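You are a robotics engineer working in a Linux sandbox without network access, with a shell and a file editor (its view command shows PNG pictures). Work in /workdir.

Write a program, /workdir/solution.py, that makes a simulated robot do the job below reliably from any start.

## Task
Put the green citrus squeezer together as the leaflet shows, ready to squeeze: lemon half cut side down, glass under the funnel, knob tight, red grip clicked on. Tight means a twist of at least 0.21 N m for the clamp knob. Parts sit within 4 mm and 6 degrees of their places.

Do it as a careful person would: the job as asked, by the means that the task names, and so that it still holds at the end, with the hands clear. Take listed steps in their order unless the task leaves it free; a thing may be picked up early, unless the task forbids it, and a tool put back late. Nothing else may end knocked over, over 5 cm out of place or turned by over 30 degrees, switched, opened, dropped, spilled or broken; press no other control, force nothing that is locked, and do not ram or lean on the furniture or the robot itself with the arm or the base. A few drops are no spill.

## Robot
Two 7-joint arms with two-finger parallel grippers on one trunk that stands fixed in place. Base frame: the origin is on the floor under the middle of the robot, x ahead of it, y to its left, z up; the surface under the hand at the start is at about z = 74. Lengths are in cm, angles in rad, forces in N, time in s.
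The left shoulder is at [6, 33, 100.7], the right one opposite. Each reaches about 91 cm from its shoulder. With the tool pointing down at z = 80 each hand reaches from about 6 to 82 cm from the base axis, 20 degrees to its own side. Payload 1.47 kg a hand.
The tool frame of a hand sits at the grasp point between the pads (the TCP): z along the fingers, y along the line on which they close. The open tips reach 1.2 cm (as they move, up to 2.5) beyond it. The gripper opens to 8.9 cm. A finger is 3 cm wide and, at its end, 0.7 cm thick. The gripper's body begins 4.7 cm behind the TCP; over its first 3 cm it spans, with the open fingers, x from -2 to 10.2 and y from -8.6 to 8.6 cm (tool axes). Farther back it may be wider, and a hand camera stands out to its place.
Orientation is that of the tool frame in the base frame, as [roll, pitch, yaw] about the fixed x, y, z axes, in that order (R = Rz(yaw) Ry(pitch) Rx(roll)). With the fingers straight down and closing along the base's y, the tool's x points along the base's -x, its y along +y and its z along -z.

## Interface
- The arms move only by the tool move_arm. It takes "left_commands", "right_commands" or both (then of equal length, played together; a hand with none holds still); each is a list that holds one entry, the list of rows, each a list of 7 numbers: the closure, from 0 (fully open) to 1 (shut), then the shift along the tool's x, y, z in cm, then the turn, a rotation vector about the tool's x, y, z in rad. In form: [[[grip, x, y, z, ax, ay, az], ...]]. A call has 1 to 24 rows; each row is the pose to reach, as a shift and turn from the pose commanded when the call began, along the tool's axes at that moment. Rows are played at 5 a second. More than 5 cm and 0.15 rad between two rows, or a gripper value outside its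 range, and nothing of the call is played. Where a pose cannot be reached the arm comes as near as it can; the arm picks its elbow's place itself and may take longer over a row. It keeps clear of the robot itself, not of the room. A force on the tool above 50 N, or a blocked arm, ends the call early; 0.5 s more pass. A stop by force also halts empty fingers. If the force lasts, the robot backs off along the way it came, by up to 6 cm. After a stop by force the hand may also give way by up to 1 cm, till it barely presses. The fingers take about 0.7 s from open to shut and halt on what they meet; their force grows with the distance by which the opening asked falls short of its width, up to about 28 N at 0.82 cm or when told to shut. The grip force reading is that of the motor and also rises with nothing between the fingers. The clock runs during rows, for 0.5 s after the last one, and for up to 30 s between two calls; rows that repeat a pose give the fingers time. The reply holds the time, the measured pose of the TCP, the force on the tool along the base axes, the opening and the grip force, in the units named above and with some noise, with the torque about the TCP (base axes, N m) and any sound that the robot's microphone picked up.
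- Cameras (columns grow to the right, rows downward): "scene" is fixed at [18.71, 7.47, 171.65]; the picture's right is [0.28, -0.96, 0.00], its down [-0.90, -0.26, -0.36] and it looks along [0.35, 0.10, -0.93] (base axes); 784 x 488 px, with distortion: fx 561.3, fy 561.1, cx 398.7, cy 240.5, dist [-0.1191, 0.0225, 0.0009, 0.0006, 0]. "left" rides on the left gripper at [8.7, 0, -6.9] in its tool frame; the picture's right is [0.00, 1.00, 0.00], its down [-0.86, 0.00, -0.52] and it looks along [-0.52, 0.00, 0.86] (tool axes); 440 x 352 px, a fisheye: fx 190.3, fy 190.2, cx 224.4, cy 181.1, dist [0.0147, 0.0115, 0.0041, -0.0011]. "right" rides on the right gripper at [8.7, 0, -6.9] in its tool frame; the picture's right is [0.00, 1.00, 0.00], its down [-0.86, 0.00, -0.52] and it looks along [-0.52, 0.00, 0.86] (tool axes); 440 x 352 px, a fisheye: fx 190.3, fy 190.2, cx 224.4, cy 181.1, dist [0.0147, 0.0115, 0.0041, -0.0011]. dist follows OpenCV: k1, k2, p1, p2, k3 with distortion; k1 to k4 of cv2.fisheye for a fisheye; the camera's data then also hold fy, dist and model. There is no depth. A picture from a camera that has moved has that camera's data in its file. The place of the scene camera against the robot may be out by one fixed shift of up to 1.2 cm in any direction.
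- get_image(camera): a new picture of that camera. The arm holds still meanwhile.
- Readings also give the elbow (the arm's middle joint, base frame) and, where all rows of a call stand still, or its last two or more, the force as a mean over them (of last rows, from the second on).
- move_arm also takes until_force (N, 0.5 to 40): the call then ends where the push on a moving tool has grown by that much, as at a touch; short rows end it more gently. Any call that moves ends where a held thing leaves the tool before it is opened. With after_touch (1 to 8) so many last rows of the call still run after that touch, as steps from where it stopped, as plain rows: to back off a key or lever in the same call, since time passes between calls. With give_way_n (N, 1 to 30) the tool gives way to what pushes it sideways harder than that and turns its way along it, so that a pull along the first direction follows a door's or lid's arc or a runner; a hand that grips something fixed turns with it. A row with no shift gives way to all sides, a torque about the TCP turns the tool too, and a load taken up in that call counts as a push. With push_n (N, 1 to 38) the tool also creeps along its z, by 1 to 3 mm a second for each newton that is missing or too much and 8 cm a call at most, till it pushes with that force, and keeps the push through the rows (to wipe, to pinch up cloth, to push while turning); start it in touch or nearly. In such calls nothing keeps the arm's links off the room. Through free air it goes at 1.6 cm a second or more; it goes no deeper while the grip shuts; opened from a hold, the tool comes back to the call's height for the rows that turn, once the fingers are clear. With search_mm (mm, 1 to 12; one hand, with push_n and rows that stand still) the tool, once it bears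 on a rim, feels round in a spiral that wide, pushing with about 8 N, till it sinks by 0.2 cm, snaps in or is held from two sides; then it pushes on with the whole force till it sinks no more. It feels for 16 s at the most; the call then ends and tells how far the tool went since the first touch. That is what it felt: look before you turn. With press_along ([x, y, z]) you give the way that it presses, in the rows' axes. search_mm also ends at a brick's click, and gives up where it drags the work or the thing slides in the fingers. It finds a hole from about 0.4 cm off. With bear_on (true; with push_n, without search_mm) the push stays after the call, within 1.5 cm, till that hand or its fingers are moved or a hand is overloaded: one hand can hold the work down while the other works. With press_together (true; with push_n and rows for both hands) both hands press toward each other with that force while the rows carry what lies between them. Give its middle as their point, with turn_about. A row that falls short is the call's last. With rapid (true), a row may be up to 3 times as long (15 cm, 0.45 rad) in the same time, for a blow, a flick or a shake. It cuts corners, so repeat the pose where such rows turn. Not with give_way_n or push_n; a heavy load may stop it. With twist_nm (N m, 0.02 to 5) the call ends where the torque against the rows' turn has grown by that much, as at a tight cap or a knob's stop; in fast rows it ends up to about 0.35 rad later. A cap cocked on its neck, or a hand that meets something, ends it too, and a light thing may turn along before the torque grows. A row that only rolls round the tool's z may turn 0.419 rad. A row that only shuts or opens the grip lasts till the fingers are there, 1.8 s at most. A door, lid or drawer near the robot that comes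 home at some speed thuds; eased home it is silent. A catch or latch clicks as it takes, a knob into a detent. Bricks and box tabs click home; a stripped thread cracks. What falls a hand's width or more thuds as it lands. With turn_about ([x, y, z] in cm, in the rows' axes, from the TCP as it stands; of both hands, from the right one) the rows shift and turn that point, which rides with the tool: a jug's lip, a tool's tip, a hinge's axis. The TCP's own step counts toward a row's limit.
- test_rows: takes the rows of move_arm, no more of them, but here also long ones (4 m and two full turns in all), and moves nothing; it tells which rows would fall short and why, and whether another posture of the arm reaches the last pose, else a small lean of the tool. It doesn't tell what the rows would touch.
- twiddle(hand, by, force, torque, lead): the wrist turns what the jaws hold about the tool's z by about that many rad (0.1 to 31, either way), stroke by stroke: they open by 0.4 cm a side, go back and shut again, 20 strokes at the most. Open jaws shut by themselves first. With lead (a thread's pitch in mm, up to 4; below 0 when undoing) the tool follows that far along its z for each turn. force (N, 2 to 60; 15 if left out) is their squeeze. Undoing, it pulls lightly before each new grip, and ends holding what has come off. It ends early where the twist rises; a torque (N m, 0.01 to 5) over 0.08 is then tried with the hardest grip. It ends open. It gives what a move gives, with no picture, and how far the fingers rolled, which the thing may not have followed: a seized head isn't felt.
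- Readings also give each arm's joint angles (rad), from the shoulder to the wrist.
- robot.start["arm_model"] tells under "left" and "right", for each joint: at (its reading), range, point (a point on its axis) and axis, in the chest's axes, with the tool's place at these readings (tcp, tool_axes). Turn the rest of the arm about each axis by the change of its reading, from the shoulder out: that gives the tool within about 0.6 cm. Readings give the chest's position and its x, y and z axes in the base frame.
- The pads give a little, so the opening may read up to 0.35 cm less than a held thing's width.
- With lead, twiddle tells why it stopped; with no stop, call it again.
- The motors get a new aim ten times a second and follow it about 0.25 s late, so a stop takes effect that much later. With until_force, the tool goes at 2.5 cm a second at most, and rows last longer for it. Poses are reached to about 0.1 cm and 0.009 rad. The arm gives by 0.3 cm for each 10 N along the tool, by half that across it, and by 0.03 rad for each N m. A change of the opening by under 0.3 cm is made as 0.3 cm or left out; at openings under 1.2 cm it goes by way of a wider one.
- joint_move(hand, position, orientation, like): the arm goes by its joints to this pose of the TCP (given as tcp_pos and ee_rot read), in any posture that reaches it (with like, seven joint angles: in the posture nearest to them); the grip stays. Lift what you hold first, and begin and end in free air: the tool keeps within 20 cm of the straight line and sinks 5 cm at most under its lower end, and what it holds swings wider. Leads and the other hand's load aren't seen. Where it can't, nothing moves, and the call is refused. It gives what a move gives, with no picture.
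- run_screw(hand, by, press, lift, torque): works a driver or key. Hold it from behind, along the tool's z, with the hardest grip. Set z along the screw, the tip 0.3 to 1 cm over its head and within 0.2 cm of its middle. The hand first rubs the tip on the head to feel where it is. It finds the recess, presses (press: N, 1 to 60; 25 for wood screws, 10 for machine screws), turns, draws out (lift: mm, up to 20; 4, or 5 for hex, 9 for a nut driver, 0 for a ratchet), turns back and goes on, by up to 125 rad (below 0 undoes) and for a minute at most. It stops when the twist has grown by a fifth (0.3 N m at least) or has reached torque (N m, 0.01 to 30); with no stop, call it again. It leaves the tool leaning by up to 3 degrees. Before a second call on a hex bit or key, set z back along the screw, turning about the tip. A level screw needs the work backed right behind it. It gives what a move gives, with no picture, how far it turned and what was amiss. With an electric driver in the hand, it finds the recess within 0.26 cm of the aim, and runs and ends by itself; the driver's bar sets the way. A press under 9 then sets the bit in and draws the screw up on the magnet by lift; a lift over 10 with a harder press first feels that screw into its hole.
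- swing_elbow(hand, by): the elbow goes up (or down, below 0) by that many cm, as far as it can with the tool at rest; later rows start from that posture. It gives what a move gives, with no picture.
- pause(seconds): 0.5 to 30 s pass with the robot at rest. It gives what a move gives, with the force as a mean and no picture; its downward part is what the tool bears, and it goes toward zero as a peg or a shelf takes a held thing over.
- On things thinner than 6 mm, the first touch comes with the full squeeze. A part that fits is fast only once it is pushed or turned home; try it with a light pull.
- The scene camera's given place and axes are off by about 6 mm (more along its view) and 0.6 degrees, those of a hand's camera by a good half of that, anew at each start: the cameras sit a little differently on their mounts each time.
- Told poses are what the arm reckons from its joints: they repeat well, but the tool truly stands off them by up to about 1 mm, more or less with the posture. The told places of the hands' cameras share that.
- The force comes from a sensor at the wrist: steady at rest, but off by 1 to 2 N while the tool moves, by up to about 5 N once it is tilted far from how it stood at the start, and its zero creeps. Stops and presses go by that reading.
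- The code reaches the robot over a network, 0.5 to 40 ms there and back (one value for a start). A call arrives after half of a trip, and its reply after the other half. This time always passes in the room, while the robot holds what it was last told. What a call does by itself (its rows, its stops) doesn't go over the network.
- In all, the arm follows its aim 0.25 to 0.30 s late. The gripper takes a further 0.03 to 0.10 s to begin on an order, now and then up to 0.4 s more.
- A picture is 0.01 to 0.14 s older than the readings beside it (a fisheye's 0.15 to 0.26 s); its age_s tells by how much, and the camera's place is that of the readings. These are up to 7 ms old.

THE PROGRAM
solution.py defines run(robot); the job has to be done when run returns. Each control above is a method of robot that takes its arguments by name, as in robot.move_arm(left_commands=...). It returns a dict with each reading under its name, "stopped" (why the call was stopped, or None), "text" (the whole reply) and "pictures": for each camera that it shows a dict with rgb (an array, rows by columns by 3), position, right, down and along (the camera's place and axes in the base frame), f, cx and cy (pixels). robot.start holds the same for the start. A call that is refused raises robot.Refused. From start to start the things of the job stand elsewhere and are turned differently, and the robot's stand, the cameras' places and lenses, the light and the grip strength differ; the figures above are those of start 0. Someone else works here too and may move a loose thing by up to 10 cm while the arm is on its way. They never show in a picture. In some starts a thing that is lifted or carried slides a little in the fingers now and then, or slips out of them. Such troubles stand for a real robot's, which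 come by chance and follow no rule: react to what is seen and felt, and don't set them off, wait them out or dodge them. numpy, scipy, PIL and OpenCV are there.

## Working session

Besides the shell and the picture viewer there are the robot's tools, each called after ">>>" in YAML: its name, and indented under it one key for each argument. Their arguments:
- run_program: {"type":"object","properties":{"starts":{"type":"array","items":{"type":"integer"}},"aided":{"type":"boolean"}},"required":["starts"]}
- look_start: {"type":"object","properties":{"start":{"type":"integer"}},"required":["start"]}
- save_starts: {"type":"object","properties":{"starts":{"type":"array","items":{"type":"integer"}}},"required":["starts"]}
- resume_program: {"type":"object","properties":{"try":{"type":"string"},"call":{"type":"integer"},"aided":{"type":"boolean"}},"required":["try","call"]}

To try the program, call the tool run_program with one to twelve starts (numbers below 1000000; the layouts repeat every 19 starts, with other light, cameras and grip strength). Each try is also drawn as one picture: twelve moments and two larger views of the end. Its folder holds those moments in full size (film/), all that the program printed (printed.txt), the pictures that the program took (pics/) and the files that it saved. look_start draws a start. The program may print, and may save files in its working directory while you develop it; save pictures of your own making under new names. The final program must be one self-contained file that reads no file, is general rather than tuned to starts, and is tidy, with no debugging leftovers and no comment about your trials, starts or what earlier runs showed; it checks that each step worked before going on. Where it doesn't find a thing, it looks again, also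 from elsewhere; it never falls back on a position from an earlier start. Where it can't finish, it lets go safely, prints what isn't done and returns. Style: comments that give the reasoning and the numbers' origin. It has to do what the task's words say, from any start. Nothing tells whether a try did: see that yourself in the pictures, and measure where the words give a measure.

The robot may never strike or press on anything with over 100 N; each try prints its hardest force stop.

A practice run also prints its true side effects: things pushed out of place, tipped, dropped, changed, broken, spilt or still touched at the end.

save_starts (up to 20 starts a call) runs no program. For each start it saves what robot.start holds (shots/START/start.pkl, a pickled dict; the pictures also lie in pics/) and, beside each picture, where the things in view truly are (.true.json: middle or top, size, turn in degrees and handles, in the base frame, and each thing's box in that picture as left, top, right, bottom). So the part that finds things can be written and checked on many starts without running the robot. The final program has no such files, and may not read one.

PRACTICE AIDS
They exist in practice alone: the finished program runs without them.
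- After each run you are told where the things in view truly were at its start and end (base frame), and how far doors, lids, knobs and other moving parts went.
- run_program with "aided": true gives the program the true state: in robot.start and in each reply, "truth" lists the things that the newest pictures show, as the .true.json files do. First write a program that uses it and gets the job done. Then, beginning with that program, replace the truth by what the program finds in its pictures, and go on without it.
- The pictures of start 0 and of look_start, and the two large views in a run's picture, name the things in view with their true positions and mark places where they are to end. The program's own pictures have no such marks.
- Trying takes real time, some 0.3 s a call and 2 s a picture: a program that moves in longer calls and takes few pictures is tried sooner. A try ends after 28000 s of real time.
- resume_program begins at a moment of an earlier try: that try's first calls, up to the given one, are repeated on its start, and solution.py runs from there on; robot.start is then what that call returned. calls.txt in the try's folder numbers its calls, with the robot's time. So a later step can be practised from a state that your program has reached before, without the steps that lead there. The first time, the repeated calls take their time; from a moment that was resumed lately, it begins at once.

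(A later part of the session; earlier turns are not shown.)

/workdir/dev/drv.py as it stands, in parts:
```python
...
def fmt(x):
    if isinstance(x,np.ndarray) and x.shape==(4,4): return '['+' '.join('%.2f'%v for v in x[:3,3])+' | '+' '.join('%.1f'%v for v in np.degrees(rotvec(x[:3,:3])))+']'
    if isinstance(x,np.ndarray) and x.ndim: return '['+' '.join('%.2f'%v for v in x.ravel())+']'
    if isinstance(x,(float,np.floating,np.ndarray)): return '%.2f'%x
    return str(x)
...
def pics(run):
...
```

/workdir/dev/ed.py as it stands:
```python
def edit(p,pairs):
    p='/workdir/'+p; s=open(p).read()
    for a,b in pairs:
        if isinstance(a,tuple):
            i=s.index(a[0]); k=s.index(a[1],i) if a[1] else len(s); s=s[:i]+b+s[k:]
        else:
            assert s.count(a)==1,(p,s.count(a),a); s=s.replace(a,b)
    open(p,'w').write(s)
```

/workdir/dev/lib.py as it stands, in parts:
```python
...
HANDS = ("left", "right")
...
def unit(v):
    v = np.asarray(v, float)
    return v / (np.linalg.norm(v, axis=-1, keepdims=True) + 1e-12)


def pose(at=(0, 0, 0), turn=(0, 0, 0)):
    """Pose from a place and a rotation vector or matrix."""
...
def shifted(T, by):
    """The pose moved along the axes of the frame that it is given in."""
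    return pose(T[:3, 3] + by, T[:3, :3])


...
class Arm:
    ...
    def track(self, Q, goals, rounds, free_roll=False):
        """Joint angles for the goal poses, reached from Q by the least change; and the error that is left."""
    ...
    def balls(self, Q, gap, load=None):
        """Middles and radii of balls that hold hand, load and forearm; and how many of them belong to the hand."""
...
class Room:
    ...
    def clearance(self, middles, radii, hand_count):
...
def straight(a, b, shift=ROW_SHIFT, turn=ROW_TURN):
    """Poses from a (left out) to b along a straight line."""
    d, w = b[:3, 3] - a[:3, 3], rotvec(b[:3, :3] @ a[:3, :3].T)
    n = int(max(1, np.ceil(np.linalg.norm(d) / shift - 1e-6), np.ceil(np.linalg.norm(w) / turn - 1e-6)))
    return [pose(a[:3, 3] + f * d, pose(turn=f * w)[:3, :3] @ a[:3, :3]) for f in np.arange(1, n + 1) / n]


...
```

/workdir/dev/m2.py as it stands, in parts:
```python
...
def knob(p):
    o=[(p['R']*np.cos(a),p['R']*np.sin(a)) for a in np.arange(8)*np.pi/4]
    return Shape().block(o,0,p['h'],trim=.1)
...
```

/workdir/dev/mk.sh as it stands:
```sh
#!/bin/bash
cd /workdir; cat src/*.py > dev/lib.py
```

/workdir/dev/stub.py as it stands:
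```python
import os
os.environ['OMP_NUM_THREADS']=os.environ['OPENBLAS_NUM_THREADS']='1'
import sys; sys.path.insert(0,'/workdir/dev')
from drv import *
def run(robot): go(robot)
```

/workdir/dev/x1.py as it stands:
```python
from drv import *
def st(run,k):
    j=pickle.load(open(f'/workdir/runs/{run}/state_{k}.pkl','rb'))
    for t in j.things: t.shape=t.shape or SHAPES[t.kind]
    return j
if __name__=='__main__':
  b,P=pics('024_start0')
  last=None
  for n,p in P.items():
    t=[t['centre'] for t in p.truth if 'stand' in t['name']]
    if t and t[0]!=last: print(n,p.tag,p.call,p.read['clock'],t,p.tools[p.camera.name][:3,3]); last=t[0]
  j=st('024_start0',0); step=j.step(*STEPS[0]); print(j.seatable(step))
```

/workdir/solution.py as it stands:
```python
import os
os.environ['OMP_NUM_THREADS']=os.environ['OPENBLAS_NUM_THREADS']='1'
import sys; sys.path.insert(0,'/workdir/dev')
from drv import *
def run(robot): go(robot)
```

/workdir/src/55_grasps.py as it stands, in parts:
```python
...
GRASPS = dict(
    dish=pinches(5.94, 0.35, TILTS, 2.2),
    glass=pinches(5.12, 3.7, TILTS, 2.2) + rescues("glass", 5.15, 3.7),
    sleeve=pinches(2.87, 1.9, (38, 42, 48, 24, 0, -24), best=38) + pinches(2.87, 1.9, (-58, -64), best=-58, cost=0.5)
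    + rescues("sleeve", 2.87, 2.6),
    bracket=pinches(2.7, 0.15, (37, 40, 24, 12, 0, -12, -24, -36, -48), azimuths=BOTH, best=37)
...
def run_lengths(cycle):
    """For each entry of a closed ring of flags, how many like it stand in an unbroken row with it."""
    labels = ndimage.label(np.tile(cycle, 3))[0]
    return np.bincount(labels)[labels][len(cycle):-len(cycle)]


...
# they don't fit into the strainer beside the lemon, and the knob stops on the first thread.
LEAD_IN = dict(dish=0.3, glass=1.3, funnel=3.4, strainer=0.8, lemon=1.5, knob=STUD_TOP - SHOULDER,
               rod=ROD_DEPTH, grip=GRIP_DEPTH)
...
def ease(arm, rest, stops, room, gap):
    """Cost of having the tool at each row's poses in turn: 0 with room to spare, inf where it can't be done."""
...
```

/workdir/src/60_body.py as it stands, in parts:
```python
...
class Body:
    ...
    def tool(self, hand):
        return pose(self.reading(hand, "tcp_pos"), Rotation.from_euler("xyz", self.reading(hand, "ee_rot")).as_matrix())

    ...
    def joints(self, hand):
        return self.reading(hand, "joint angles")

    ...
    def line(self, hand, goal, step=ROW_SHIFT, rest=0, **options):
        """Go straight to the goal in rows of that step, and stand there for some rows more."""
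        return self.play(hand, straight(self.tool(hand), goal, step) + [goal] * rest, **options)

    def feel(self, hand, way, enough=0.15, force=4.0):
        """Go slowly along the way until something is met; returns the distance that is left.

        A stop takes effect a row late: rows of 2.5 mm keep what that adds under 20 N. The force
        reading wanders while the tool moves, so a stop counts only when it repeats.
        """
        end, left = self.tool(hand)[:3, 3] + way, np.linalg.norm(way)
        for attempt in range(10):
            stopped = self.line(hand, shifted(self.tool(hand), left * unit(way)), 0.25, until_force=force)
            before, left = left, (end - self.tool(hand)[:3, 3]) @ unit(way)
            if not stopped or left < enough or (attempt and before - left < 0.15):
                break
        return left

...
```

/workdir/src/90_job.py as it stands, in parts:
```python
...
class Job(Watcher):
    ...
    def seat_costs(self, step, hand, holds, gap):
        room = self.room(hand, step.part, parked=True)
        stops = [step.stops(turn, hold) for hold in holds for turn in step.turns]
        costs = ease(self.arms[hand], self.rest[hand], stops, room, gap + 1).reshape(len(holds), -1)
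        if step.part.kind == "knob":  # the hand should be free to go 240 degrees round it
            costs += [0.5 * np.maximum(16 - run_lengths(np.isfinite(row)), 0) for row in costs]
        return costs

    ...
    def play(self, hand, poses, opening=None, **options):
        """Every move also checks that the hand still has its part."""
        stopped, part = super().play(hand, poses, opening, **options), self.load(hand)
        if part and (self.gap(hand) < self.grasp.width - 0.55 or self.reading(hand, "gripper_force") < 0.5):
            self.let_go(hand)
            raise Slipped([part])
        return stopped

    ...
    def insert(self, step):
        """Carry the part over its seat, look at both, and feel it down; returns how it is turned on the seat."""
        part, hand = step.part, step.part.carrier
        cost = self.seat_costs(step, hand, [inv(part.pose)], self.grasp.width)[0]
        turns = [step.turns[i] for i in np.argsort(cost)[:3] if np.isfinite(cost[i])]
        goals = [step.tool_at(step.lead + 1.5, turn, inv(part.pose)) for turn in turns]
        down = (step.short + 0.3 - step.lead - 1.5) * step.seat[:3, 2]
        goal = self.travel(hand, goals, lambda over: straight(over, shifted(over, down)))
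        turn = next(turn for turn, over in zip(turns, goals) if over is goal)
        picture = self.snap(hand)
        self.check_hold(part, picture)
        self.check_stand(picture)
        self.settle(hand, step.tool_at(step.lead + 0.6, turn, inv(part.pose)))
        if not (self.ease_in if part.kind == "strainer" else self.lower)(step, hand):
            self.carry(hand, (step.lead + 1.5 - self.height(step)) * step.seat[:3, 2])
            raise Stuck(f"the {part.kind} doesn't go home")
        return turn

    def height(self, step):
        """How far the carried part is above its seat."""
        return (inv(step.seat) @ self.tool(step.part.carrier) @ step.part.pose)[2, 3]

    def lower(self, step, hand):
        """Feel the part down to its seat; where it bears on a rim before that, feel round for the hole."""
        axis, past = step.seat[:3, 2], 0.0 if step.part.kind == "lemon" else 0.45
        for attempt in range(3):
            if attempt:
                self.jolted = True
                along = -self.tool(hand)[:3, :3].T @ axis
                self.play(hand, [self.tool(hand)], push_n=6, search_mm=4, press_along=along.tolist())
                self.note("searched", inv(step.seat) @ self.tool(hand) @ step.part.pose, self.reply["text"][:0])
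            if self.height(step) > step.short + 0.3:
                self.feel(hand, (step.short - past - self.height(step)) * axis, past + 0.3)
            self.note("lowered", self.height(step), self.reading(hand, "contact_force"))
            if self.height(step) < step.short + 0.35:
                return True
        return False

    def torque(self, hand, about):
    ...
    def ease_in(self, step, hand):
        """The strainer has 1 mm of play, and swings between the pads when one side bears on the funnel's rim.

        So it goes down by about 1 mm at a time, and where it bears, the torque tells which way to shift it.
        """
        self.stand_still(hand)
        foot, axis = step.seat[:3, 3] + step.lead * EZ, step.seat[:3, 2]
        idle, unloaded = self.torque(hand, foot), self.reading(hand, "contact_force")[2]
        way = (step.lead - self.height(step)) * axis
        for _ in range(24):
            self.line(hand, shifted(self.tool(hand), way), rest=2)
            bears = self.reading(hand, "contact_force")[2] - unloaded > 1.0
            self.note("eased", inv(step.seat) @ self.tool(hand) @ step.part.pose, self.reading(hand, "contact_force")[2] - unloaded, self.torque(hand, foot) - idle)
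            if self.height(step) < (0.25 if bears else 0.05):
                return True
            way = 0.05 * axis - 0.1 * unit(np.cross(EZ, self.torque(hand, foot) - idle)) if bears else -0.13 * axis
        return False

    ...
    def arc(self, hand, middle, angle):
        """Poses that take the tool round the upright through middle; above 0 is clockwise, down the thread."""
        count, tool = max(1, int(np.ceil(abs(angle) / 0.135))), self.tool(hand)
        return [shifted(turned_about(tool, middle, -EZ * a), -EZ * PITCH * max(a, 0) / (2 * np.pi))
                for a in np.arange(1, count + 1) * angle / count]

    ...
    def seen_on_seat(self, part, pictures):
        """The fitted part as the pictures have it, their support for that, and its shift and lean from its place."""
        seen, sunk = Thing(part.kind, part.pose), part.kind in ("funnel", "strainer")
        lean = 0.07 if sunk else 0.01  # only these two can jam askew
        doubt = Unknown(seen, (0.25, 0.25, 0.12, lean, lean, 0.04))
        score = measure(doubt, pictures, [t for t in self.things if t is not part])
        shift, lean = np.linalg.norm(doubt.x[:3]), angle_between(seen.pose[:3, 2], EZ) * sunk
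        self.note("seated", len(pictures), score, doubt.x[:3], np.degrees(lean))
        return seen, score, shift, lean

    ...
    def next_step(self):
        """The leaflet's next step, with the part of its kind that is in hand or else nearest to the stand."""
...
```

View /workdir/v/q.png

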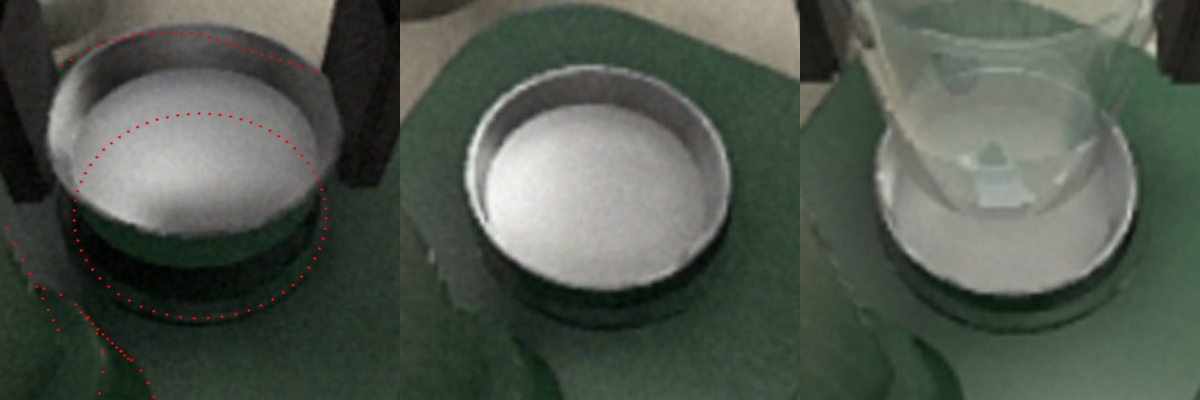

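```bash
cd /workdir && export OMP_NUM_THREADS=1 OPENBLAS_NUM_THREADS=1 && python3 - <<'EOF'
import sys; sys.path.insert(0,'dev')
from ed import edit
edit('src/60_body.py',[
("""        A stop takes effect a row late: rows of 2.5 mm keep what that adds under 20 N. The force
        reading wanders while the tool moves, so a stop counts only when it repeats.
""","""        A stop takes effect a row late: rows of 2.5 mm keep what that adds under 20 N, and they are half as long over
        the last stretch, where a touch is expected and is enough. Before that a stop counts only when it repeats,
        as the force reading wanders while the tool moves.
"""),
("""            stopped = self.line(hand, shifted(self.tool(hand), left * unit(way)), 0.25, until_force=force)
""","""            here, near, goal = (shifted(self.tool(hand), run * unit(way)) for run in (0, max(left - enough, 0), left))
            stopped = self.play(hand, straight(here, near, 0.25) + straight(near, goal, 0.125), until_force=force)
""")])
edit('src/90_job.py',[
("""self.ease_in if part.kind == "strainer" else""","""self.ease_in if part.kind in ("dish", "strainer") else"""),
("""The strainer has 1 mm of play, and swings between the pads when one side bears on the funnel's rim.

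        So it goes down by about 1 mm at a time, and where it bears, the torque tells which way to shift it.""",
"""Dish and strainer have 1 to 2 mm of play, and swing between the pads when one side bears on the seat's rim.

        So they go down by about 1 mm at a time, and where they bear, the torque tells which way to shift them."""),
("""part.kind in ("funnel", "strainer")
        lean = 0.07 if sunk else 0.01  # only these two can jam askew""","""part.kind in ("dish", "funnel", "strainer")
        lean = 0.07 if sunk else 0.01  # only these can jam askew"""),
])
edit('src/55_grasps.py',[("LEAD_IN = dict(dish=0.3,","LEAD_IN = dict(dish=0.45,")])
EOF
dev/mk.sh; cd dev; python3 - <<'EOF'
from x1 import *
j=st('037_start79',9); step=j.next_step()
for h in HANDS:
    gs=GRASPS['knob'][:8]
    room=j.room(h,step.part,parked=True)
    stops=[step.stops(t,g.at) for g in gs for t in step.turns]
    c=ease(j.arms[h],j.rest[h],stops,room,4.1).reshape(len(gs),-1)
    for i,row in enumerate(c): print(h,i,' '.join('%3.1f'%x if np.isfinite(x) else ' - ' for x in row))
b,P=pics('037_start79')
for n in (95,97,99):
    q=np.array(P[n].read['left_joint angles']); print(q, j.arms['left'].room(q), fmt(P[n].tools['left']))
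print(j.arms['left'].low,j.arms['left'].high)
j.reply=P[97].read; knob=step.part; knob.pose=step.seat; j.fitted.append(knob)
for d in (1,-1):
    Q=j.joints('left')[None]; room=j.room('left',knob); arm=j.arms['left']
    for at in j.arc('left',knob.pose[:3,3],d*4.05)[:16]:
        Q,e=arm.track(Q,at[None],4); print(d,Q[0].round(2),e.round(2),arm.room(Q).round(2),room.clearance(*arm.balls(Q,4.3)).round(2))
EOF
```

```text
left 0  -   -   -   -   -   -   -   -   -   -   -   -   -   -   -   -   -   -   -   -   -   -   -   - 
left 1  -   -   -   -   -   -   -  0.6 0.2 0.1 0.8  -  2.0 0.4 0.1 0.2 0.8  -   -   -   -   -   -   - 
left 2  -   -   -   -   -   -  2.0 0.1 0.1 0.1 0.3  -  1.6 0.1 0.1 0.1 0.1  -   -   -   -   -   -   - 
left 3  -   -   -   -   -   -  1.1 0.1 0.1 0.1 0.1 1.9 0.9 0.1 0.1 0.1 0.1 1.7  -   -   -   -   -   - 
left 4 0.1 0.1 0.1 0.2 0.8  -   -   -   -   -   -   -   -   -   -   -   -   -   -  0.6 0.2 0.1 0.1 0.1
left 5 0.1 0.1 0.1 0.1 0.1  -   -   -   -   -   -   -   -   -   -   -   -   -  2.0 0.1 0.1 0.1 0.1 0.1
left 6 0.1 0.1 0.1 0.1 0.1 1.7  -   -   -   -   -   -   -   -   -   -   -   -  1.1 0.1 0.1 0.1 0.1 0.1
left 7 0.1 0.1 0.1 0.1 0.2 1.2  -   -   -   -   -   -   -   -   -   -   -   -  0.7 0.1 0.1 0.1 0.1 0.1
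right 0  -   -   -   -   -   -   -   -   -   -   -   -   -   -   -   -   -   -   -   -   -   -   -   - 
right 1  -   -   -   -   -   -   -   -   -   -   -   -   -   -   -   -   -   -   -   -   -   -   -   - 
right 2  -   -   -   -   -   -   -   -   -   -   -   -   -  1.0 0.6  -  1.8 0.7  -   -   -   -   -   - 
right 3  -   -   -   -   -   -   -   -   -   -   -   -  0.3 0.2 0.2 5.4 1.1 0.1 0.2  -   -   -   -   - 
right 4  -   -   -   -   -   -   -   -   -   -   -   -   -   -   -   -   -   -   -   -   -   -   -   - 
right 5  -  1.0 0.3 0.2 0.2 0.7  -   -   -   -   -   -   -   -   -   -   -   -   -   -   -   -   -   - 
right 6 0.3 0.2 0.1 0.1 0.1 0.1 0.2  -   -   -   -   -   -   -   -   -   -   -   -   -   -   -   -   - 
right 7 0.2 0.2 0.2 0.1 0.1 0.1 0.1 0.4  -   -   -   -   -   -   -   -   -   -   -   -   -   -   -  1.1
[ 0.559  0.333 -0.279  1.74   0.635  0.585  2.262] 0.7923300000000002 [69.05 9.48 100.33 | 53.4 135.5 -17.2]
[ 0.408  0.387 -0.188  1.623  0.733  0.784  1.936] 1.1183300000000003 [69.38 9.70 100.33 | 71.4 127.8 -23.3]
[ 0.401  0.386 -0.18   1.623  0.719  0.787  1.957] 1.0973300000000001 [69.25 9.70 100.30 | 70.8 128.6 -23.5]
[-3.054 -2.025 -3.054 -0.052 -3.054 -1.658 -3.054] [3.054 2.059 3.054 3.159 3.054 3.107 3.054]
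1 [ 0.35  0.43 -0.17  1.54  0.75  0.9   1.81] [0.] [1.13] [1.42]
1 [ 0.3   0.49 -0.14  1.45  0.75  1.03  1.7 ] [0.] [1.04] [1.44]
1 [ 0.26  0.55 -0.12  1.33  0.74  1.15  1.61] [0.] [0.92] [1.51]
1 [ 0.22  0.63 -0.1   1.19  0.72  1.29  1.53] [0.] [0.78] [1.54]
1 [ 0.18  0.73 -0.08  1.02  0.69  1.43  1.46] [0.] [0.61] [1.53]
1 [ 0.15  0.88 -0.04  0.76  0.66  1.59  1.42] [0.] [0.35] [1.5]
1 [0.11 1.17 0.05 0.24 0.59 1.84 1.45] [0.84] [-0.17] [1.17]
1 [0.11 1.17 0.1  0.24 0.52 1.88 1.37] [2.41] [-0.17] [0.08]
1 [0.11 1.17 0.16 0.24 0.46 1.91 1.29] [3.91] [-0.17] [-0.19]
1 [0.11 1.18 0.2  0.24 0.39 1.95 1.22] [5.4] [-0.17] [-0.17]
1 [0.11 1.18 0.25 0.24 0.32 1.98 1.14] [6.86] [-0.17] [-0.03]
1 [0.12 1.18 0.28 0.24 0.26 2.01 1.07] [8.27] [-0.17] [-0.27]
1 [0.12 1.18 0.31 0.24 0.2  2.04 0.99] [9.63] [-0.17] [-0.32]
1 [0.14 1.18 0.33 0.24 0.15 2.07 0.91] [10.9] [-0.17] [-0.47]
1 [0.15 1.18 0.35 0.24 0.09 2.1  0.83] [12.09] [-0.17] [-0.64]
1 [0.17 1.18 0.35 0.24 0.04 2.13 0.74] [13.16] [-0.17] [-1.01]
-1 [ 0.47  0.36 -0.22  1.69  0.7   0.67  2.08] [0.] [0.97] [1.31]
-1 [ 0.54  0.33 -0.26  1.74  0.64  0.57  2.26] [0.] [0.8] [1.32]
-1 [ 0.62  0.32 -0.31  1.79  0.55  0.49  2.46] [0.] [0.59] [1.37]
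-1 [ 0.71  0.32 -0.39  1.81  0.44  0.43  2.7 ] [0.] [0.36] [1.43]
-1 [ 0.82  0.33 -0.5   1.83  0.31  0.4   2.95] [0.] [0.1] [1.49]
-1 [ 1.15  0.43 -0.86  1.81  0.43  0.43  3.03] [0.07] [0.02] [1.53]
-1 [ 1.39  0.65 -1.19  1.76  0.71  0.55  3.03] [0.03] [0.02] [1.55]
-1 [ 1.49  0.98 -1.48  1.69  1.05  0.79  3.03] [0.17] [0.02] [1.53]
-1 [ 1.43  1.45 -1.84  1.62  1.44  1.2   3.03] [1.64] [0.02] [1.42]
-1 [ 1.34  1.64 -2.04  1.56  1.57  1.41  3.03] [4.88] [0.02] [1.11]
-1 [ 1.28  1.7  -2.12  1.49  1.57  1.5   3.03] [8.18] [0.02] [0.87]
-1 [ 1.22  1.73 -2.2   1.41  1.57  1.59  3.03] [11.38] [0.02] [0.64]
-1 [ 1.16  1.74 -2.28  1.31  1.56  1.67  3.03] [14.5] [0.02] [0.48]
-1 [ 1.09  1.74 -2.35  1.2   1.56  1.75  3.03] [17.6] [0.02] [0.38]
-1 [ 1.02  1.71 -2.4   1.08  1.56  1.83  3.03] [20.75] [0.02] [0.35]
-1 [ 0.96  1.66 -2.45  0.93  1.56  1.89  3.03] [24.01] [0.02] [0.23]
```

```bash
cd /workdir && export OMP_NUM_THREADS=1 OPENBLAS_NUM_THREADS=1 && python3 - <<'EOF'
import sys; sys.path.insert(0,'dev')
from ed import edit
edit('src/55_grasps.py',[
('''    """For each entry of a closed ring of flags, how many like it stand in an unbroken row with it."""
    labels = ndimage.label(np.tile(cycle, 3))[0]
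    return np.bincount(labels)[labels][len(cycle):-len(cycle)]''',
'''    """For each entry of a closed ring of flags, how many set ones stand in an unbroken row with it."""
    labels = ndimage.label(np.tile(cycle, 3))[0]
    return np.bincount(labels)[labels][len(cycle):-len(cycle)] * cycle''')])
edit('src/90_job.py',[
("""        if step.part.kind == "knob":  # the hand should be free to go 240 degrees round it
            costs += [0.5 * np.maximum(16 - run_lengths(np.isfinite(row)), 0) for row in costs]""",
"""        if step.part.kind == "knob":  # the hand should go 240 degrees round it before a joint nears its end
            costs += [0.5 * np.maximum(16 - run_lengths(row < 1.2), 0) for row in costs]""")])
EOF
dev/mk.sh; cp dev/stub.py solution.py
```

```text
(no output)
```

>>> run_program:
  starts: [84,85,94,87,98,91]
  aided: true

```text
start 84: the program ran to its end; ended at 1285 s after 587 calls; force stops 0; side effects: none; picture: runs/038_start84/film.png
truly, at the start (base frame, cm): squeezer stand middle [60.3, -0.9, 85.8], turned -93.0 degrees; drip dish middle [52.9, 32.1, 74.7], turned 157.0 degrees; juice glass middle [72.0, 23.2, 76.8], turned 59.0 degrees; spacer sleeve middle [70.6, -11.2, 76.4], turned -43.0 degrees; spacer sleeve middle [72.1, 3.8, 76.4], turned -179.0 degrees; funnel bracket middle [60.1, 15.9, 74.9], turned -99.0 degrees; juice funnel middle [43.4, 6.0, 76.2], turned -95.0 degrees; round strainer middle [45.0, -7.9, 74.8], turned -81.0 degrees; small lemon half middle [48.7, -32.1, 75.7], turned -119.0 degrees; squeezer head middle [56.7, -14.8, 78.1], turned 114.0 degrees; lever rod middle [69.8, -23.2, 74.7], turned 90.0 degrees; clamp knob middle [44.6, -22.1, 75.0], turned 53.0 degrees; lever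 grip middle [62.7, -25.3, 75.2], turned -106.0 degrees
truly, at the end (base frame, cm): squeezer stand middle [58.6, 4.5, 85.8], turned -93.0 degrees; drip dish middle [57.2, 4.6, 76.1], turned -131.0 degrees; juice glass middle [57.2, 4.5, 78.5], turned 86.0 degrees; spacer sleeve middle [63.3, 4.2, 87.8], turned -122.0 degrees; spacer sleeve middle [63.3, 4.2, 81.2], turned 164.0 degrees; funnel bracket middle [58.9, 4.5, 84.5], turned -93.0 degrees; juice funnel middle [57.1, 4.6, 84.4], turned 8.0 degrees; round strainer middle [57.1, 4.5, 86.7], turned 65.0 degrees; small lemon half middle [57.2, 4.6, 87.8], turned 42.0 degrees; squeezer head middle [59.3, 3.9, 94.3], turned -93.0 degrees; lever rod middle [60.7, 1.3, 101.0], turned 86.0 degrees; clamp knob middle [63.3, 4.2, 97.2], turned 57.0 degrees; lever grip middle [63.0, 1.2, 106.8], turned -95.0 degrees; mill paddle middle [45.2, 56.0, 78.7], turned -90.0 degrees; crank knob middle [46.2, 45.5, 75.6], turned -90.0 degrees; thumb nut middle [55.2, 52.0, 74.6], turned -90.0 degrees
18 survey the stand not where expected
DONE 1284.5 cpu 67

start 85: the program ran to its end; ended at 1192 s after 550 calls; force stops 0; side effects: none; picture: runs/038_start85/film.png
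truly, at the start (base frame, cm): squeezer stand middle [52.0, -1.9, 85.8], turned 168.0 degrees; drip dish middle [37.5, -4.0, 74.7], turned -37.0 degrees; juice glass middle [46.8, 13.3, 76.8], turned -68.0 degrees; spacer sleeve middle [62.0, -20.6, 76.4], turned 133.0 degrees; spacer sleeve middle [48.5, 27.6, 76.4], turned -171.0 degrees; funnel bracket middle [67.4, 14.2, 74.9], turned 179.0 degrees; juice funnel middle [67.3, 0.9, 76.2], turned 132.0 degrees; round strainer middle [60.9, -37.3, 74.8], turned 137.0 degrees; small lemon half middle [41.3, -38.1, 75.7], turned 76.0 degrees; squeezer head middle [46.9, -26.2, 78.1], turned -66.0 degrees; lever rod middle [70.3, -25.6, 74.7], turned 98.0 degrees; clamp knob middle [40.7, -14.3, 75.0], turned 113.0 degrees; lever grip middle [64.4, -8.2, 75.2], turned -82.0 degrees; crank knob middle [41.2, 40.5, 75.6], turned -90.0 degrees; crown nut middle [50.2, 40.5, 74.8], turned -90.0 degrees; thumb nut middle [50.2, 47.0, 74.6], turned -90.0 degrees
truly, at the end (base frame, cm): squeezer stand middle [51.9, -1.9, 85.8], turned 168.0 degrees; drip dish middle [52.3, -0.4, 76.1], turned 94.0 degrees; juice glass middle [52.4, -0.6, 78.5], turned 24.0 degrees; spacer sleeve middle [51.0, -6.5, 81.2], turned 100.0 degrees; spacer sleeve middle [50.9, -6.4, 87.8], turned -155.0 degrees; funnel bracket middle [51.9, -2.2, 84.5], turned 168.0 degrees; juice funnel middle [52.3, -0.4, 84.4], turned 73.0 degrees; round strainer middle [52.4, -0.5, 86.7], turned -145.0 degrees; small lemon half middle [52.4, -0.4, 87.8], turned -116.0 degrees; squeezer head middle [51.2, -2.5, 94.3], turned 167.0 degrees; lever rod middle [48.5, -3.4, 101.0], turned -23.0 degrees; clamp knob middle [51.0, -6.5, 97.2], turned 9.0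 degrees; lever grip middle [48.0, -5.7, 106.8], turned 134.0 degrees; mill paddle middle [40.2, 51.0, 78.7], turned -90.0 degrees; crank knob middle [41.2, 40.5, 75.6], turned -90.0 degrees; thumb nut middle [50.2, 52.5, 74.6], turned -90.0 degrees
68 0dish
220 6lemon the lemon not where expected None []
241 6lemon
243 6lemon the lemon not where expected None []
DONE 1191.7 cpu 65

start 94: the program ran to its end; ended at 1351 s after 677 calls; force stops 0; side effects: none; picture: runs/038_start94/film.png
truly, at the start (base frame, cm): squeezer stand middle [63.2, 5.0, 85.8], turned -90.0 degrees; drip dish middle [49.5, 9.6, 74.7], turned 90.0 degrees; juice glass middle [72.0, 38.4, 76.8], turned 93.0 degrees; spacer sleeve middle [68.4, 19.0, 76.4], turned 2.0 degrees; spacer sleeve middle [51.2, -1.3, 76.4], turned 166.0 degrees; funnel bracket middle [77.5, 23.9, 74.9], turned -87.0 degrees; juice funnel middle [51.4, 42.5, 76.2], turned 174.0 degrees; round strainer middle [77.9, 2.7, 74.8], turned -79.0 degrees; small lemon half middle [54.9, -23.9, 75.7], turned 173.0 degrees; squeezer head middle [54.3, -12.6, 78.1], turned 59.0 degrees; lever rod middle [81.4, -18.0, 74.7], turned 85.0 degrees; clamp knob middle [67.9, -7.8, 75.0], turned 104.0 degrees; lever grip middle [45.1, -0.7, 75.2], turned -14.0 degrees; crank knob middle [51.2, 50.5, 75.6], turned -90.0 degrees
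truly, at the end (base frame, cm): squeezer stand middle [63.2, 5.1, 85.8], turned -90.0 degrees; drip dish middle [61.7, 5.0, 76.1], turned 89.0 degrees; juice glass middle [61.8, 5.0, 78.5], turned -42.0 degrees; spacer sleeve middle [67.9, 5.0, 87.8], turned 100.0 degrees; spacer sleeve middle [68.0, 5.0, 81.2], turned 180.0 degrees; funnel bracket middle [63.5, 5.1, 84.5], turned -90.0 degrees; juice funnel middle [61.8, 5.0, 84.4], turned 38.0 degrees; round strainer middle [61.8, 5.0, 86.7], turned -65.0 degrees; small lemon half middle [61.7, 5.0, 87.8], turned -45.0 degrees; squeezer head middle [64.0, 4.5, 94.3], turned -90.0 degrees; lever rod middle [65.4, 2.0, 101.0], turned 24.0 degrees; clamp knob middle [67.9, 5.0, 97.2], turned 109.0 degrees; lever grip middle [67.7, 2.0, 106.8], turned 96.0 degrees; crank knob middle [51.2, 50.5, 75.6], turned -90.0 degrees; mill paddle middle [50.2, 61.0, 78.7], turned -90.0 degrees; crown nut middle [60.2, 50.5, 74.8], turned -90.0 degrees
149 3bracket the bracket doesn't go home None []
180 3bracket
279 6lemon the lemon not where expected None []
DONE 1350.7 cpu 67

start 87: the program ran to its end; ended at 1232 s after 569 calls; force stops 0; side effects: none; picture: runs/038_start87/film.png
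truly, at the start (base frame, cm): squeezer stand middle [50.5, 7.8, 85.8], turned -83.0 degrees; drip dish middle [39.5, 20.8, 74.7], turned 75.0 degrees; juice glass middle [36.1, 36.7, 76.8], turned 166.0 degrees; spacer sleeve middle [38.8, -0.8, 76.4], turned 98.0 degrees; spacer sleeve middle [53.2, 29.1, 76.4], turned -43.0 degrees; funnel bracket middle [66.4, 33.7, 74.9], turned 129.0 degrees; juice funnel middle [66.6, 14.4, 76.2], turned 85.0 degrees; round strainer middle [45.7, -6.6, 74.8], turned -94.0 degrees; small lemon half middle [56.6, -21.0, 75.7], turned -48.0 degrees; squeezer head middle [57.8, -9.2, 78.1], turned 122.0 degrees; lever rod middle [66.5, -26.0, 74.7], turned 92.0 degrees; clamp knob middle [45.7, -15.1, 75.0], turned 113.0 degrees; lever grip middle [34.7, -16.0, 75.2], turned -173.0 degrees; crank knob middle [41.2, 50.5, 75.6], turned -90.0 degrees
truly, at the end (base frame, cm): squeezer stand middle [50.5, 7.8, 85.8], turned -83.0 degrees; spacer sleeve middle [55.2, 8.4, 81.2], turned 60.0 degrees; spacer sleeve middle [55.2, 8.3, 87.8], turned -22.0 degrees; funnel bracket middle [50.8, 7.8, 84.5], turned -84.0 degrees; juice funnel middle [49.1, 7.6, 84.4], turned -12.0 degrees; round strainer middle [49.2, 7.6, 86.7], turned 93.0 degrees; small lemon half middle [49.0, 7.8, 87.8], turned -118.0 degrees; squeezer head middle [51.4, 7.3, 94.3], turned -84.0 degrees; lever rod middle [53.1, 5.1, 101.0], turned 97.0 degrees; clamp knob middle [55.2, 8.3, 97.2], turned 25.0 degrees; lever grip middle [55.4, 5.4, 106.8], turned 95.0 degrees; crank knob middle [41.2, 50.5, 75.6], turned -90.0 degrees; mill paddle middle [40.2, 61.0, 78.7], turned -90.0 degrees; crown nut middle [50.2, 50.5, 74.8], turned -90.0 degrees; thumb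 nut middle [50.2, 57.0, 74.6], turned -90.0 degrees; thumb nut middle [50.2, 62.5, 74.6], turned -90.0 degrees
DONE 1232.3 cpu 61

start 98: the program ran to its end; ended at 1498 s after 806 calls; force stops 0; side effects: none; picture: runs/038_start98/film.png
truly, at the start (base frame, cm): squeezer stand middle [65.0, 10.1, 85.8], turned -102.0 degrees; drip dish middle [46.9, 1.6, 74.7], turned -159.0 degrees; juice glass middle [73.0, 25.7, 76.8], turned 48.0 degrees; spacer sleeve middle [69.3, 40.7, 76.4], turned 77.0 degrees; spacer sleeve middle [77.9, 5.0, 76.4], turned -6.0 degrees; funnel bracket middle [58.7, 31.0, 74.9], turned -148.0 degrees; juice funnel middle [48.5, 15.7, 76.2], turned 55.0 degrees; round strainer middle [77.7, -6.9, 74.8], turned 9.0 degrees; small lemon half middle [62.4, -8.0, 75.7], turned -30.0 degrees; squeezer head middle [48.5, -9.6, 78.1], turned 67.0 degrees; lever rod middle [76.8, -18.2, 74.7], turned 91.0 degrees; clamp knob middle [47.9, -21.9, 75.0], turned -169.0 degrees; lever grip middle [68.4, -20.4, 75.2], turned -175.0 degrees
truly, at the end (base frame, cm): squeezer stand middle [65.0, 10.2, 85.8], turned -102.0 degrees; drip dish middle [63.5, 10.5, 76.1], turned 128.0 degrees; juice glass middle [63.6, 10.4, 78.5], turned -129.0 degrees; spacer sleeve middle [69.6, 9.2, 87.8], turned 4.0 degrees; spacer sleeve middle [69.6, 9.2, 81.2], turned -80.0 degrees; funnel bracket middle [65.3, 10.1, 84.5], turned -102.0 degrees; juice funnel middle [63.6, 10.5, 84.4], turned 163.0 degrees; round strainer middle [63.6, 10.6, 86.7], turned -4.0 degrees; small lemon half middle [63.4, 10.4, 87.8], turned 65.0 degrees; squeezer head middle [65.7, 9.4, 94.3], turned -103.0 degrees; lever rod middle [66.6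, 6.7, 101.0], turned 76.0 degrees; clamp knob middle [69.6, 9.1, 97.2], turned -135.0 degrees; lever grip middle [68.9, 6.2, 106.8], turned -104.0 degrees; crank knob middle [51.2, 50.5, 75.6], turned -90.0 degrees; mill paddle middle [50.2, 61.0, 78.7], turned -90.0 degrees; crown nut middle [60.2, 50.5, 74.8], turned -90.0 degrees
255 6lemon the lemon not where expected None []
348 9knob the knob not where expected None []
DONE 1497.9 cpu 65

start 91: the program ran to its end; ended at 1199 s after 543 calls; force stops 0; side effects: none; picture: runs/038_start91/film.png
truly, at the start (base frame, cm): squeezer stand middle [65.6, -5.0, 85.8], turned -160.0 degrees; drip dish middle [57.2, 9.8, 74.7], turned 3.0 degrees; juice glass middle [47.9, 17.4, 76.8], turned -167.0 degrees; spacer sleeve middle [47.9, -13.6, 76.4], turned -174.0 degrees; spacer sleeve middle [49.6, 33.0, 76.4], turned 1.0 degrees; funnel bracket middle [61.2, 30.9, 74.9], turned 55.0 degrees; juice funnel middle [70.6, 10.6, 76.2], turned -79.0 degrees; round strainer middle [65.8, -25.6, 74.8], turned 132.0 degrees; small lemon half middle [47.4, -1.8, 75.7], turned -3.0 degrees; squeezer head middle [47.5, -25.9, 78.1], turned 170.0 degrees; lever rod middle [73.6, -24.5, 74.7], turned 84.0 degrees; clamp knob middle [56.4, -18.5, 75.0], turned -165.0 degrees; lever grip middle [38.5, -27.1, 75.2], turned -1.0 degrees
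truly, at the end (base frame, cm): squeezer stand middle [65.4, -5.2, 85.8], turned -158.0 degrees; drip dish middle [64.9, -3.8, 76.1], turned -140.0 degrees; juice glass middle [64.9, -3.6, 78.5], turned 65.0 degrees; spacer sleeve middle [67.1, -9.6, 81.2], turned 113.0 degrees; spacer sleeve middle [67.1, -9.6, 87.8], turned 174.0 degrees; funnel bracket middle [65.6, -5.5, 84.5], turned -158.0 degrees; juice funnel middle [65.0, -3.8, 84.4], turned -176.0 degrees; round strainer middle [65.1, -3.8, 86.7], turned -176.0 degrees; small lemon half middle [64.9, -3.8, 87.8], turned 123.0 degrees; squeezer head middle [65.2, -6.2, 94.3], turned -158.0 degrees; lever rod middle [63.5, -8.4, 101.0], turned -36.0 degrees; clamp knob middle [67.2, -9.6, 97.2], turned 20.0 degrees; lever grip middle [64.4, -10.6, 106.8], turned 95.0 degrees; mill paddle middle [45.2, 56.0, 78.7], turned -90.0 degrees; crank knob middle [46.2, 45.5, 75.6], turned -90.0 degrees; thumb nut middle [55.2, 52.0, 74.6], turned -90.0 degrees
498 11grip the grip lies the other way round None []
DONE 1199.0 cpu 66
```

```bash
cd /workdir && grep -v "  near" runs/038_start94/notes.txt | sed -n '/reach bracket/,/state 4/p' | cut -c1-165; echo; grep -v "  near" runs/038_start85/notes.txt | sed -n '/reach dish/,/state 1/p' | cut -c1-165;  grep -v "  near" runs/038_start85/notes.txt | sed -n '/reach lemon/,/state 7/p' | cut -c1-165; for r in runs/038_*; do echo $r $(grep -c eased $r/notes.txt) $(grep -B1 "== state 1 " $r/notes.txt | head -1 | cut -c20-140); done; grep -B1 "== state 2 " runs/038_start87/notes.txt
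```

```text
 122 p33     289 reach bracket left 10 8 [76.68 23.78 81.98] tilt 39.71 cost 2.52
 123 p34     289 hover bracket 0.53 [-0.05 -0.02 0.05 | 0.0 0.0 -0.1]
 123 p34     289        true-mine [-0.06 -0.01 -0.04] yaw -87.0 tilt 0
 127 p34     296 closed bracket 2.72 28.20
 131 p36     299 hold 126.67 136.95 [0.02 -0.00 0.04 | -0.1 0.1 0.2] [0.02 0.01 0.03]
 131 p36     299        true-mine [-0.08 0.01 0.02] yaw -87.0 tilt 0
 137 p37     320 hold 126.01 148.57 [0.02 -0.00 0.02 | -0.2 -0.3 0.3] [0.02 0.01 0.04]
 137 p37     320        true-mine [-0.01 0.06 -0.06] yaw -90.0 tilt 0
 137 p37     320 stand 0.64 0.66 114.54 [0.05 0.03 0.00]
 140 p37     324      >> move_arm {'stopped': "stopped in row 12 (left hand): the force on the tool changed by as much as was asked; the commanded pose now lies on t
 141 p37     326      >> move_arm {'stopped': "stopped in row 6 (left hand): the force on the tool changed by as much as was asked; the commanded pose now lies on th
 142 p37     327      >> move_arm {'stopped': "stopped in row 3 (left hand): the force on the tool changed by as much as was asked; the commanded pose now lies on th
 142 p37     327 lowered 11.53 [-1.40 0.20 0.50]
 143 p37     332      >> move_arm {'stopped': 'stopped in row 1 (left hand): it sank and bears again, or is held from two sides; the commanded pose is now the measur
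 143 p37     332 searched [-0.01 -0.08 10.48 | 0.0 -1.5 0.4] 
 144 p37     333      >> move_arm {'stopped': "stopped in row 4 (left hand): the force on the tool changed by as much as was asked; the commanded pose now lies on th
 145 p37     335      >> move_arm {'stopped': "stopped in row 4 (left hand): the force on the tool changed by as much as was asked; the commanded pose now lies on th
 145 p37     335 lowered 10.28 [-1.70 -0.20 -0.90]
 146 p37     347 searched [-0.02 -0.06 2.22 | 0.0 -1.4 0.4] 
 147 p37     348      >> move_arm {'stopped': "stopped in row 2 (left hand): the force on the tool changed by as much as was asked; the commanded pose now lies on th
 148 p37     349      >> move_arm {'stopped': "stopped in row 3 (left hand): the force on the tool changed by as much as was asked; the commanded pose now lies on th
 148 p37     349 lowered 2.09 [-1.30 -0.50 -1.50]
 149 p37     353 TROUBLE the bracket doesn't go home None []
 153 p37     371      >> move_arm {'stopped': "stopped in row 12 (left hand): the force on the tool changed by as much as was asked; the commanded pose now lies on t
 154 p37     372      >> move_arm {'stopped': "stopped in row 3 (left hand): the force on the tool changed by as much as was asked; the commanded pose now lies on th
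 164 p40     393 restand 3 0.64 [0.01 -0.03 0.00]
 167 p40     405 reach bracket left 10 11 [52.78 24.44 82.06] tilt 39.48 cost 0.76
 168 p41     405 hover bracket 0.58 [-0.04 0.04 0.09 | -0.0 -0.0 -0.5]
 168 p41     405        true-mine [0.04 0.01 -0.10] yaw 120.0 tilt 0
 172 p41     413 closed bracket 2.72 27.90
 176 p43     416 hold 152.34 159.12 [-0.00 0.00 -0.01 | 0.1 -0.1 -0.1] [-0.00 -0.00 -0.01]
 176 p43     416        true-mine [0.02 -0.02 -0.13] yaw 119.0 tilt 0
 180 p44     430 hold 45.09 166.17 [0.17 -0.01 0.16 | -0.1 -3.6 -0.1] [0.20 -0.02 0.40]
 180 p44     430 SLID
 180 p44     430        true-mine [-0.08 0.00 0.03] yaw -90.0 tilt 4
 180 p44     430 stand 0.65 0.68 134.26 [0.02 0.03 0.00]
 183 p44     438      >> move_arm {'stopped': "stopped in row 24 (left hand): the force on the tool changed by as much as was asked; the commanded pose now lies on t
 184 p44     439      >> move_arm {'stopped': "stopped in row 4 (left hand): the force on the tool changed by as much as was asked; the commanded pose now lies on th
 185 p44     441      >> move_arm {'stopped': "stopped in row 7 (left hand): the force on the tool changed by as much as was asked; the commanded pose now lies on th
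 186 p44     443      >> move_arm {'stopped': "stopped in row 10 (left hand): the force on the tool changed by as much as was asked; the commanded pose now lies on t
 187 p44     445      >> move_arm {'stopped': "stopped in row 5 (left hand): the force on the tool changed by as much as was asked; the commanded pose now lies on th
 188 p44     447      >> move_arm {'stopped': "stopped in row 8 (left hand): the force on the tool changed by as much as was asked; the commanded pose now lies on th
 189 p44     449      >> move_arm {'stopped': "stopped in row 7 (left hand): the force on the tool changed by as much as was asked; the commanded pose now lies on th
 190 p44     453      >> move_arm {'stopped': "stopped in row 15 (left hand): the force on the tool changed by as much as was asked; the commanded pose now lies on t
 190 p44     453 lowered -0.03 [-1.30 -0.10 0.60]
 193 p45     456 seated 1 0.66 [0.01 0.05 -0.01] 0.00
 193 p45     456        true-mine [-0.01 0.02 -0.13] yaw -90.0 tilt 2 | stand true-mine [0.04 0.01 -0.24] yaw -90.0 tilt 0
 193 p45     456 == state 4 call 193 cpu 42

  52 p16     161 reach dish left 7 10 [37.65 -3.98 83.00] tilt 0.24 cost 0.87
  53 p17     161 hover dish 0.50 [-0.11 -0.05 -0.03 | -0.0 -0.0 0.0]
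  53 p17     161        true-mine [-0.04 0.05 -0.05] yaw -37.0 tilt 0
  57 p17     170 closed dish 5.97 27.80
  61 p19     173 hold 58.73 64.10 [0.09 -0.00 0.11 | -0.0 -2.7 0.0] [-0.00 -0.00 0.10]
  61 p19     173        true-mine [-0.13 0.05 -0.05] yaw -37.0 tilt 0
  68 p20     198 hold 34.46 59.74 [0.12 -0.00 0.08 | 0.0 -4.6 0.0] [-0.03 -0.00 0.06]
  68 p20     198 SLID
  68 p20     198        true-mine [0.11 -0.12 0.14] yaw 93.0 tilt 5
  68 p20     198 stand 0.50 0.60 230.00 [0.03 0.04 0.01]
  72 p20     201 eased [-0.04 -0.01 0.43 | -0.1 0.1 30.0] 0.00 [-0.02 0.05 0.01]
  73 p20     202 eased [-0.04 -0.01 0.32 | -0.1 0.1 30.0] 0.00 [-0.01 0.05 -0.00]
  74 p20     204 eased [-0.04 0.01 0.20 | -0.1 0.1 30.0] -0.10 [-0.04 0.04 -0.00]
  75 p20     205 eased [-0.05 -0.02 0.14 | 0.0 0.2 30.0] 2.60 [-0.04 0.06 -0.00]
  78 p21     208 seated 1 0.69 [0.02 -0.07 0.30] 1.36
  86 p23     236 seated 3 0.62 [-0.00 -0.02 0.07] 1.57
  86 p23     236        true-mine [-0.06 0.01 -0.05] yaw 94.0 tilt 0 | stand true-mine [-0.02 -0.01 -0.32] yaw 168.0 tilt 0
  86 p23     236 == state 1 call 86 cpu 33
 219 p55     517 reach lemon right 8 8 [42.44 -38.03 83.53] tilt 7.91 cost 1.29
 220 p56     517 hover lemon 0.12 [-0.63 0.08 0.01 | 0.0 0.0 -0.0]
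 220 p56     517        true-mine [4.91 -0.31 0.19] yaw 77.0 tilt 0
 220 p56     517 TROUBLE the lemon not where expected None []
 226 p58     533 reach lemon right 7 8 [46.36 -38.41 83.40] tilt 0.36 cost 1.27
 227 p59     533 hover lemon 0.86 [-0.05 0.11 -0.03 | -0.0 -0.0 -0.0]
 227 p59     533        true-mine [-0.06 0.01 0.23] yaw 77.0 tilt 0
 234 p59     544 closed lemon 4.52 8.50
 238 p61     546 hold 41.80 47.72 [0.09 0.00 0.04 | 0.0 -4.3 0.0] [-0.02 0.00 0.04]
 238 p61     546        true-mine [0.10 0.03 0.15] yaw 77.0 tilt 0
 241 p62     557 hold 5.92 45.73 [0.08 -0.00 0.39 | 0.0 -1.6 -0.0] [0.04 -0.00 0.39]
 241 p62     557 SLID
 241 p62     557        true-mine [0.00 0.03 -2.53] yaw -115.0 tilt 2
 241 p62     557 stand 0.54 0.67 265.99 [-0.01 -0.08 0.01]
 242 p62     558      >> move_arm {'stopped': 'stopped in row 1 (right hand): the held thing left the tool; the commanded pose is now the measured one', 'stopped in 
 243 p62     558 TROUBLE the lemon not where expected None []
 243 p62     558 seated 0 0.00 [0.00 0.00 0.00] 0.00
 248 p64     572 seated 2 0.68 [0.03 -0.05 -0.01] 0.00
 248 p64     572        true-mine [0.04 -0.02 0.14] yaw -115.0 tilt 2 | stand true-mine [-0.02 -0.04 -0.34] yaw 168.0 tilt 0
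 248 p64     572 == state 7 call 248 cpu 50
runs/038_start84 12 true-mine [0.11 0.08 -0.06] yaw -130.0 tilt 0 | stand true-mine [0.00 0.04 -0.33] yaw -92.0 tilt 0
runs/038_start85 11 true-mine [-0.06 0.01 -0.05] yaw 94.0 tilt 0 | stand true-mine [-0.02 -0.01 -0.32] yaw 168.0 tilt 0
runs/038_start87 11 true-mine [0.12 -0.05 -0.05] yaw 172.0 tilt 0 | stand true-mine [0.02 -0.02 -0.32] yaw -83.0 tilt 0
runs/038_start91 12 true-mine [0.04 0.09 0.06] yaw -142.0 tilt 0 | stand true-mine [0.02 0.01 -0.21] yaw -160.0 tilt 0
runs/038_start94 11 true-mine [0.06 -0.03 -0.02] yaw 89.0 tilt 0 | stand true-mine [0.05 -0.01 -0.29] yaw -90.0 tilt 0
runs/038_start98 12 true-mine [-0.01 -0.03 0.05] yaw 128.0 tilt 0 | stand true-mine [0.01 -0.10 -0.22] yaw -102.0 tilt 0
  94 p26     232        true-mine [0.12 0.05 -0.08] yaw 53.0 tilt 0 | stand true-mine [0.02 -0.02 -0.32] yaw -83.0 tilt 0
  94 p26     232 == state 2 call 94 cpu 36
```

View /workdir/runs/038_start87/film.png

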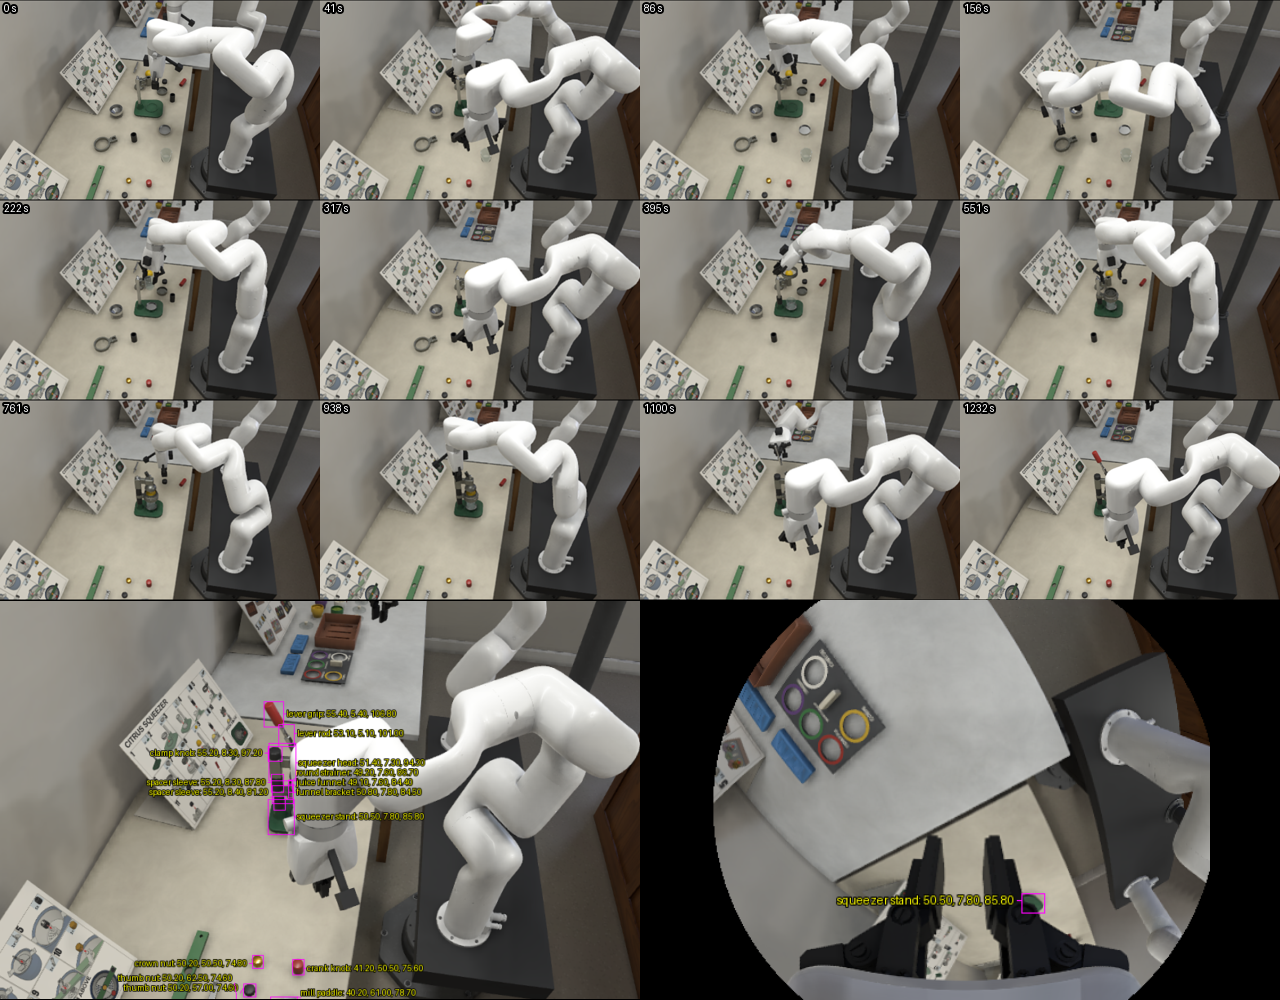

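```bash
cd /workdir && export OMP_NUM_THREADS=1 OPENBLAS_NUM_THREADS=1 && python3 - <<'EOF'
import sys; sys.path.insert(0,'dev')
from ed import edit
edit('src/90_job.py',[
('''        """Feel the part down to its seat; where it bears on a rim before that, feel round for the hole."""''',
'''        """Feel the part down to its seat; where it bears on a rim or binds before that, feel round and push."""'''),
("""        for attempt in range(3):
            if attempt:
                self.jolted = True""","""        for attempt in range(6):
            before = self.height(step)
            if attempt:
                self.jolted = True"""),
("""            if self.height(step) < step.short + 0.35:
                return True
        return False
""","""            if self.height(step) < step.short + 0.35 or (attempt > 1 and self.height(step) > before - 0.5):
                break
        return self.height(step) < step.short + 0.35
""")])
EOF
dev/mk.sh; for r in runs/0{2[2-9],3[0-3],37,38}_*; do [ -f $r/notes.txt ] && awk -v r=$r '/closed /{k=$5; c=$3} /held thing left/{print r,k,"after",$3-c,"s"} /SLID/{print r,k,"slid",$3-c}' $r/notes.txt; done | column -c 200; ls -d runs/0{2[4-9],3[0-3],37,38}_* | wc -l
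```

```text
49bash: column: command not found
```

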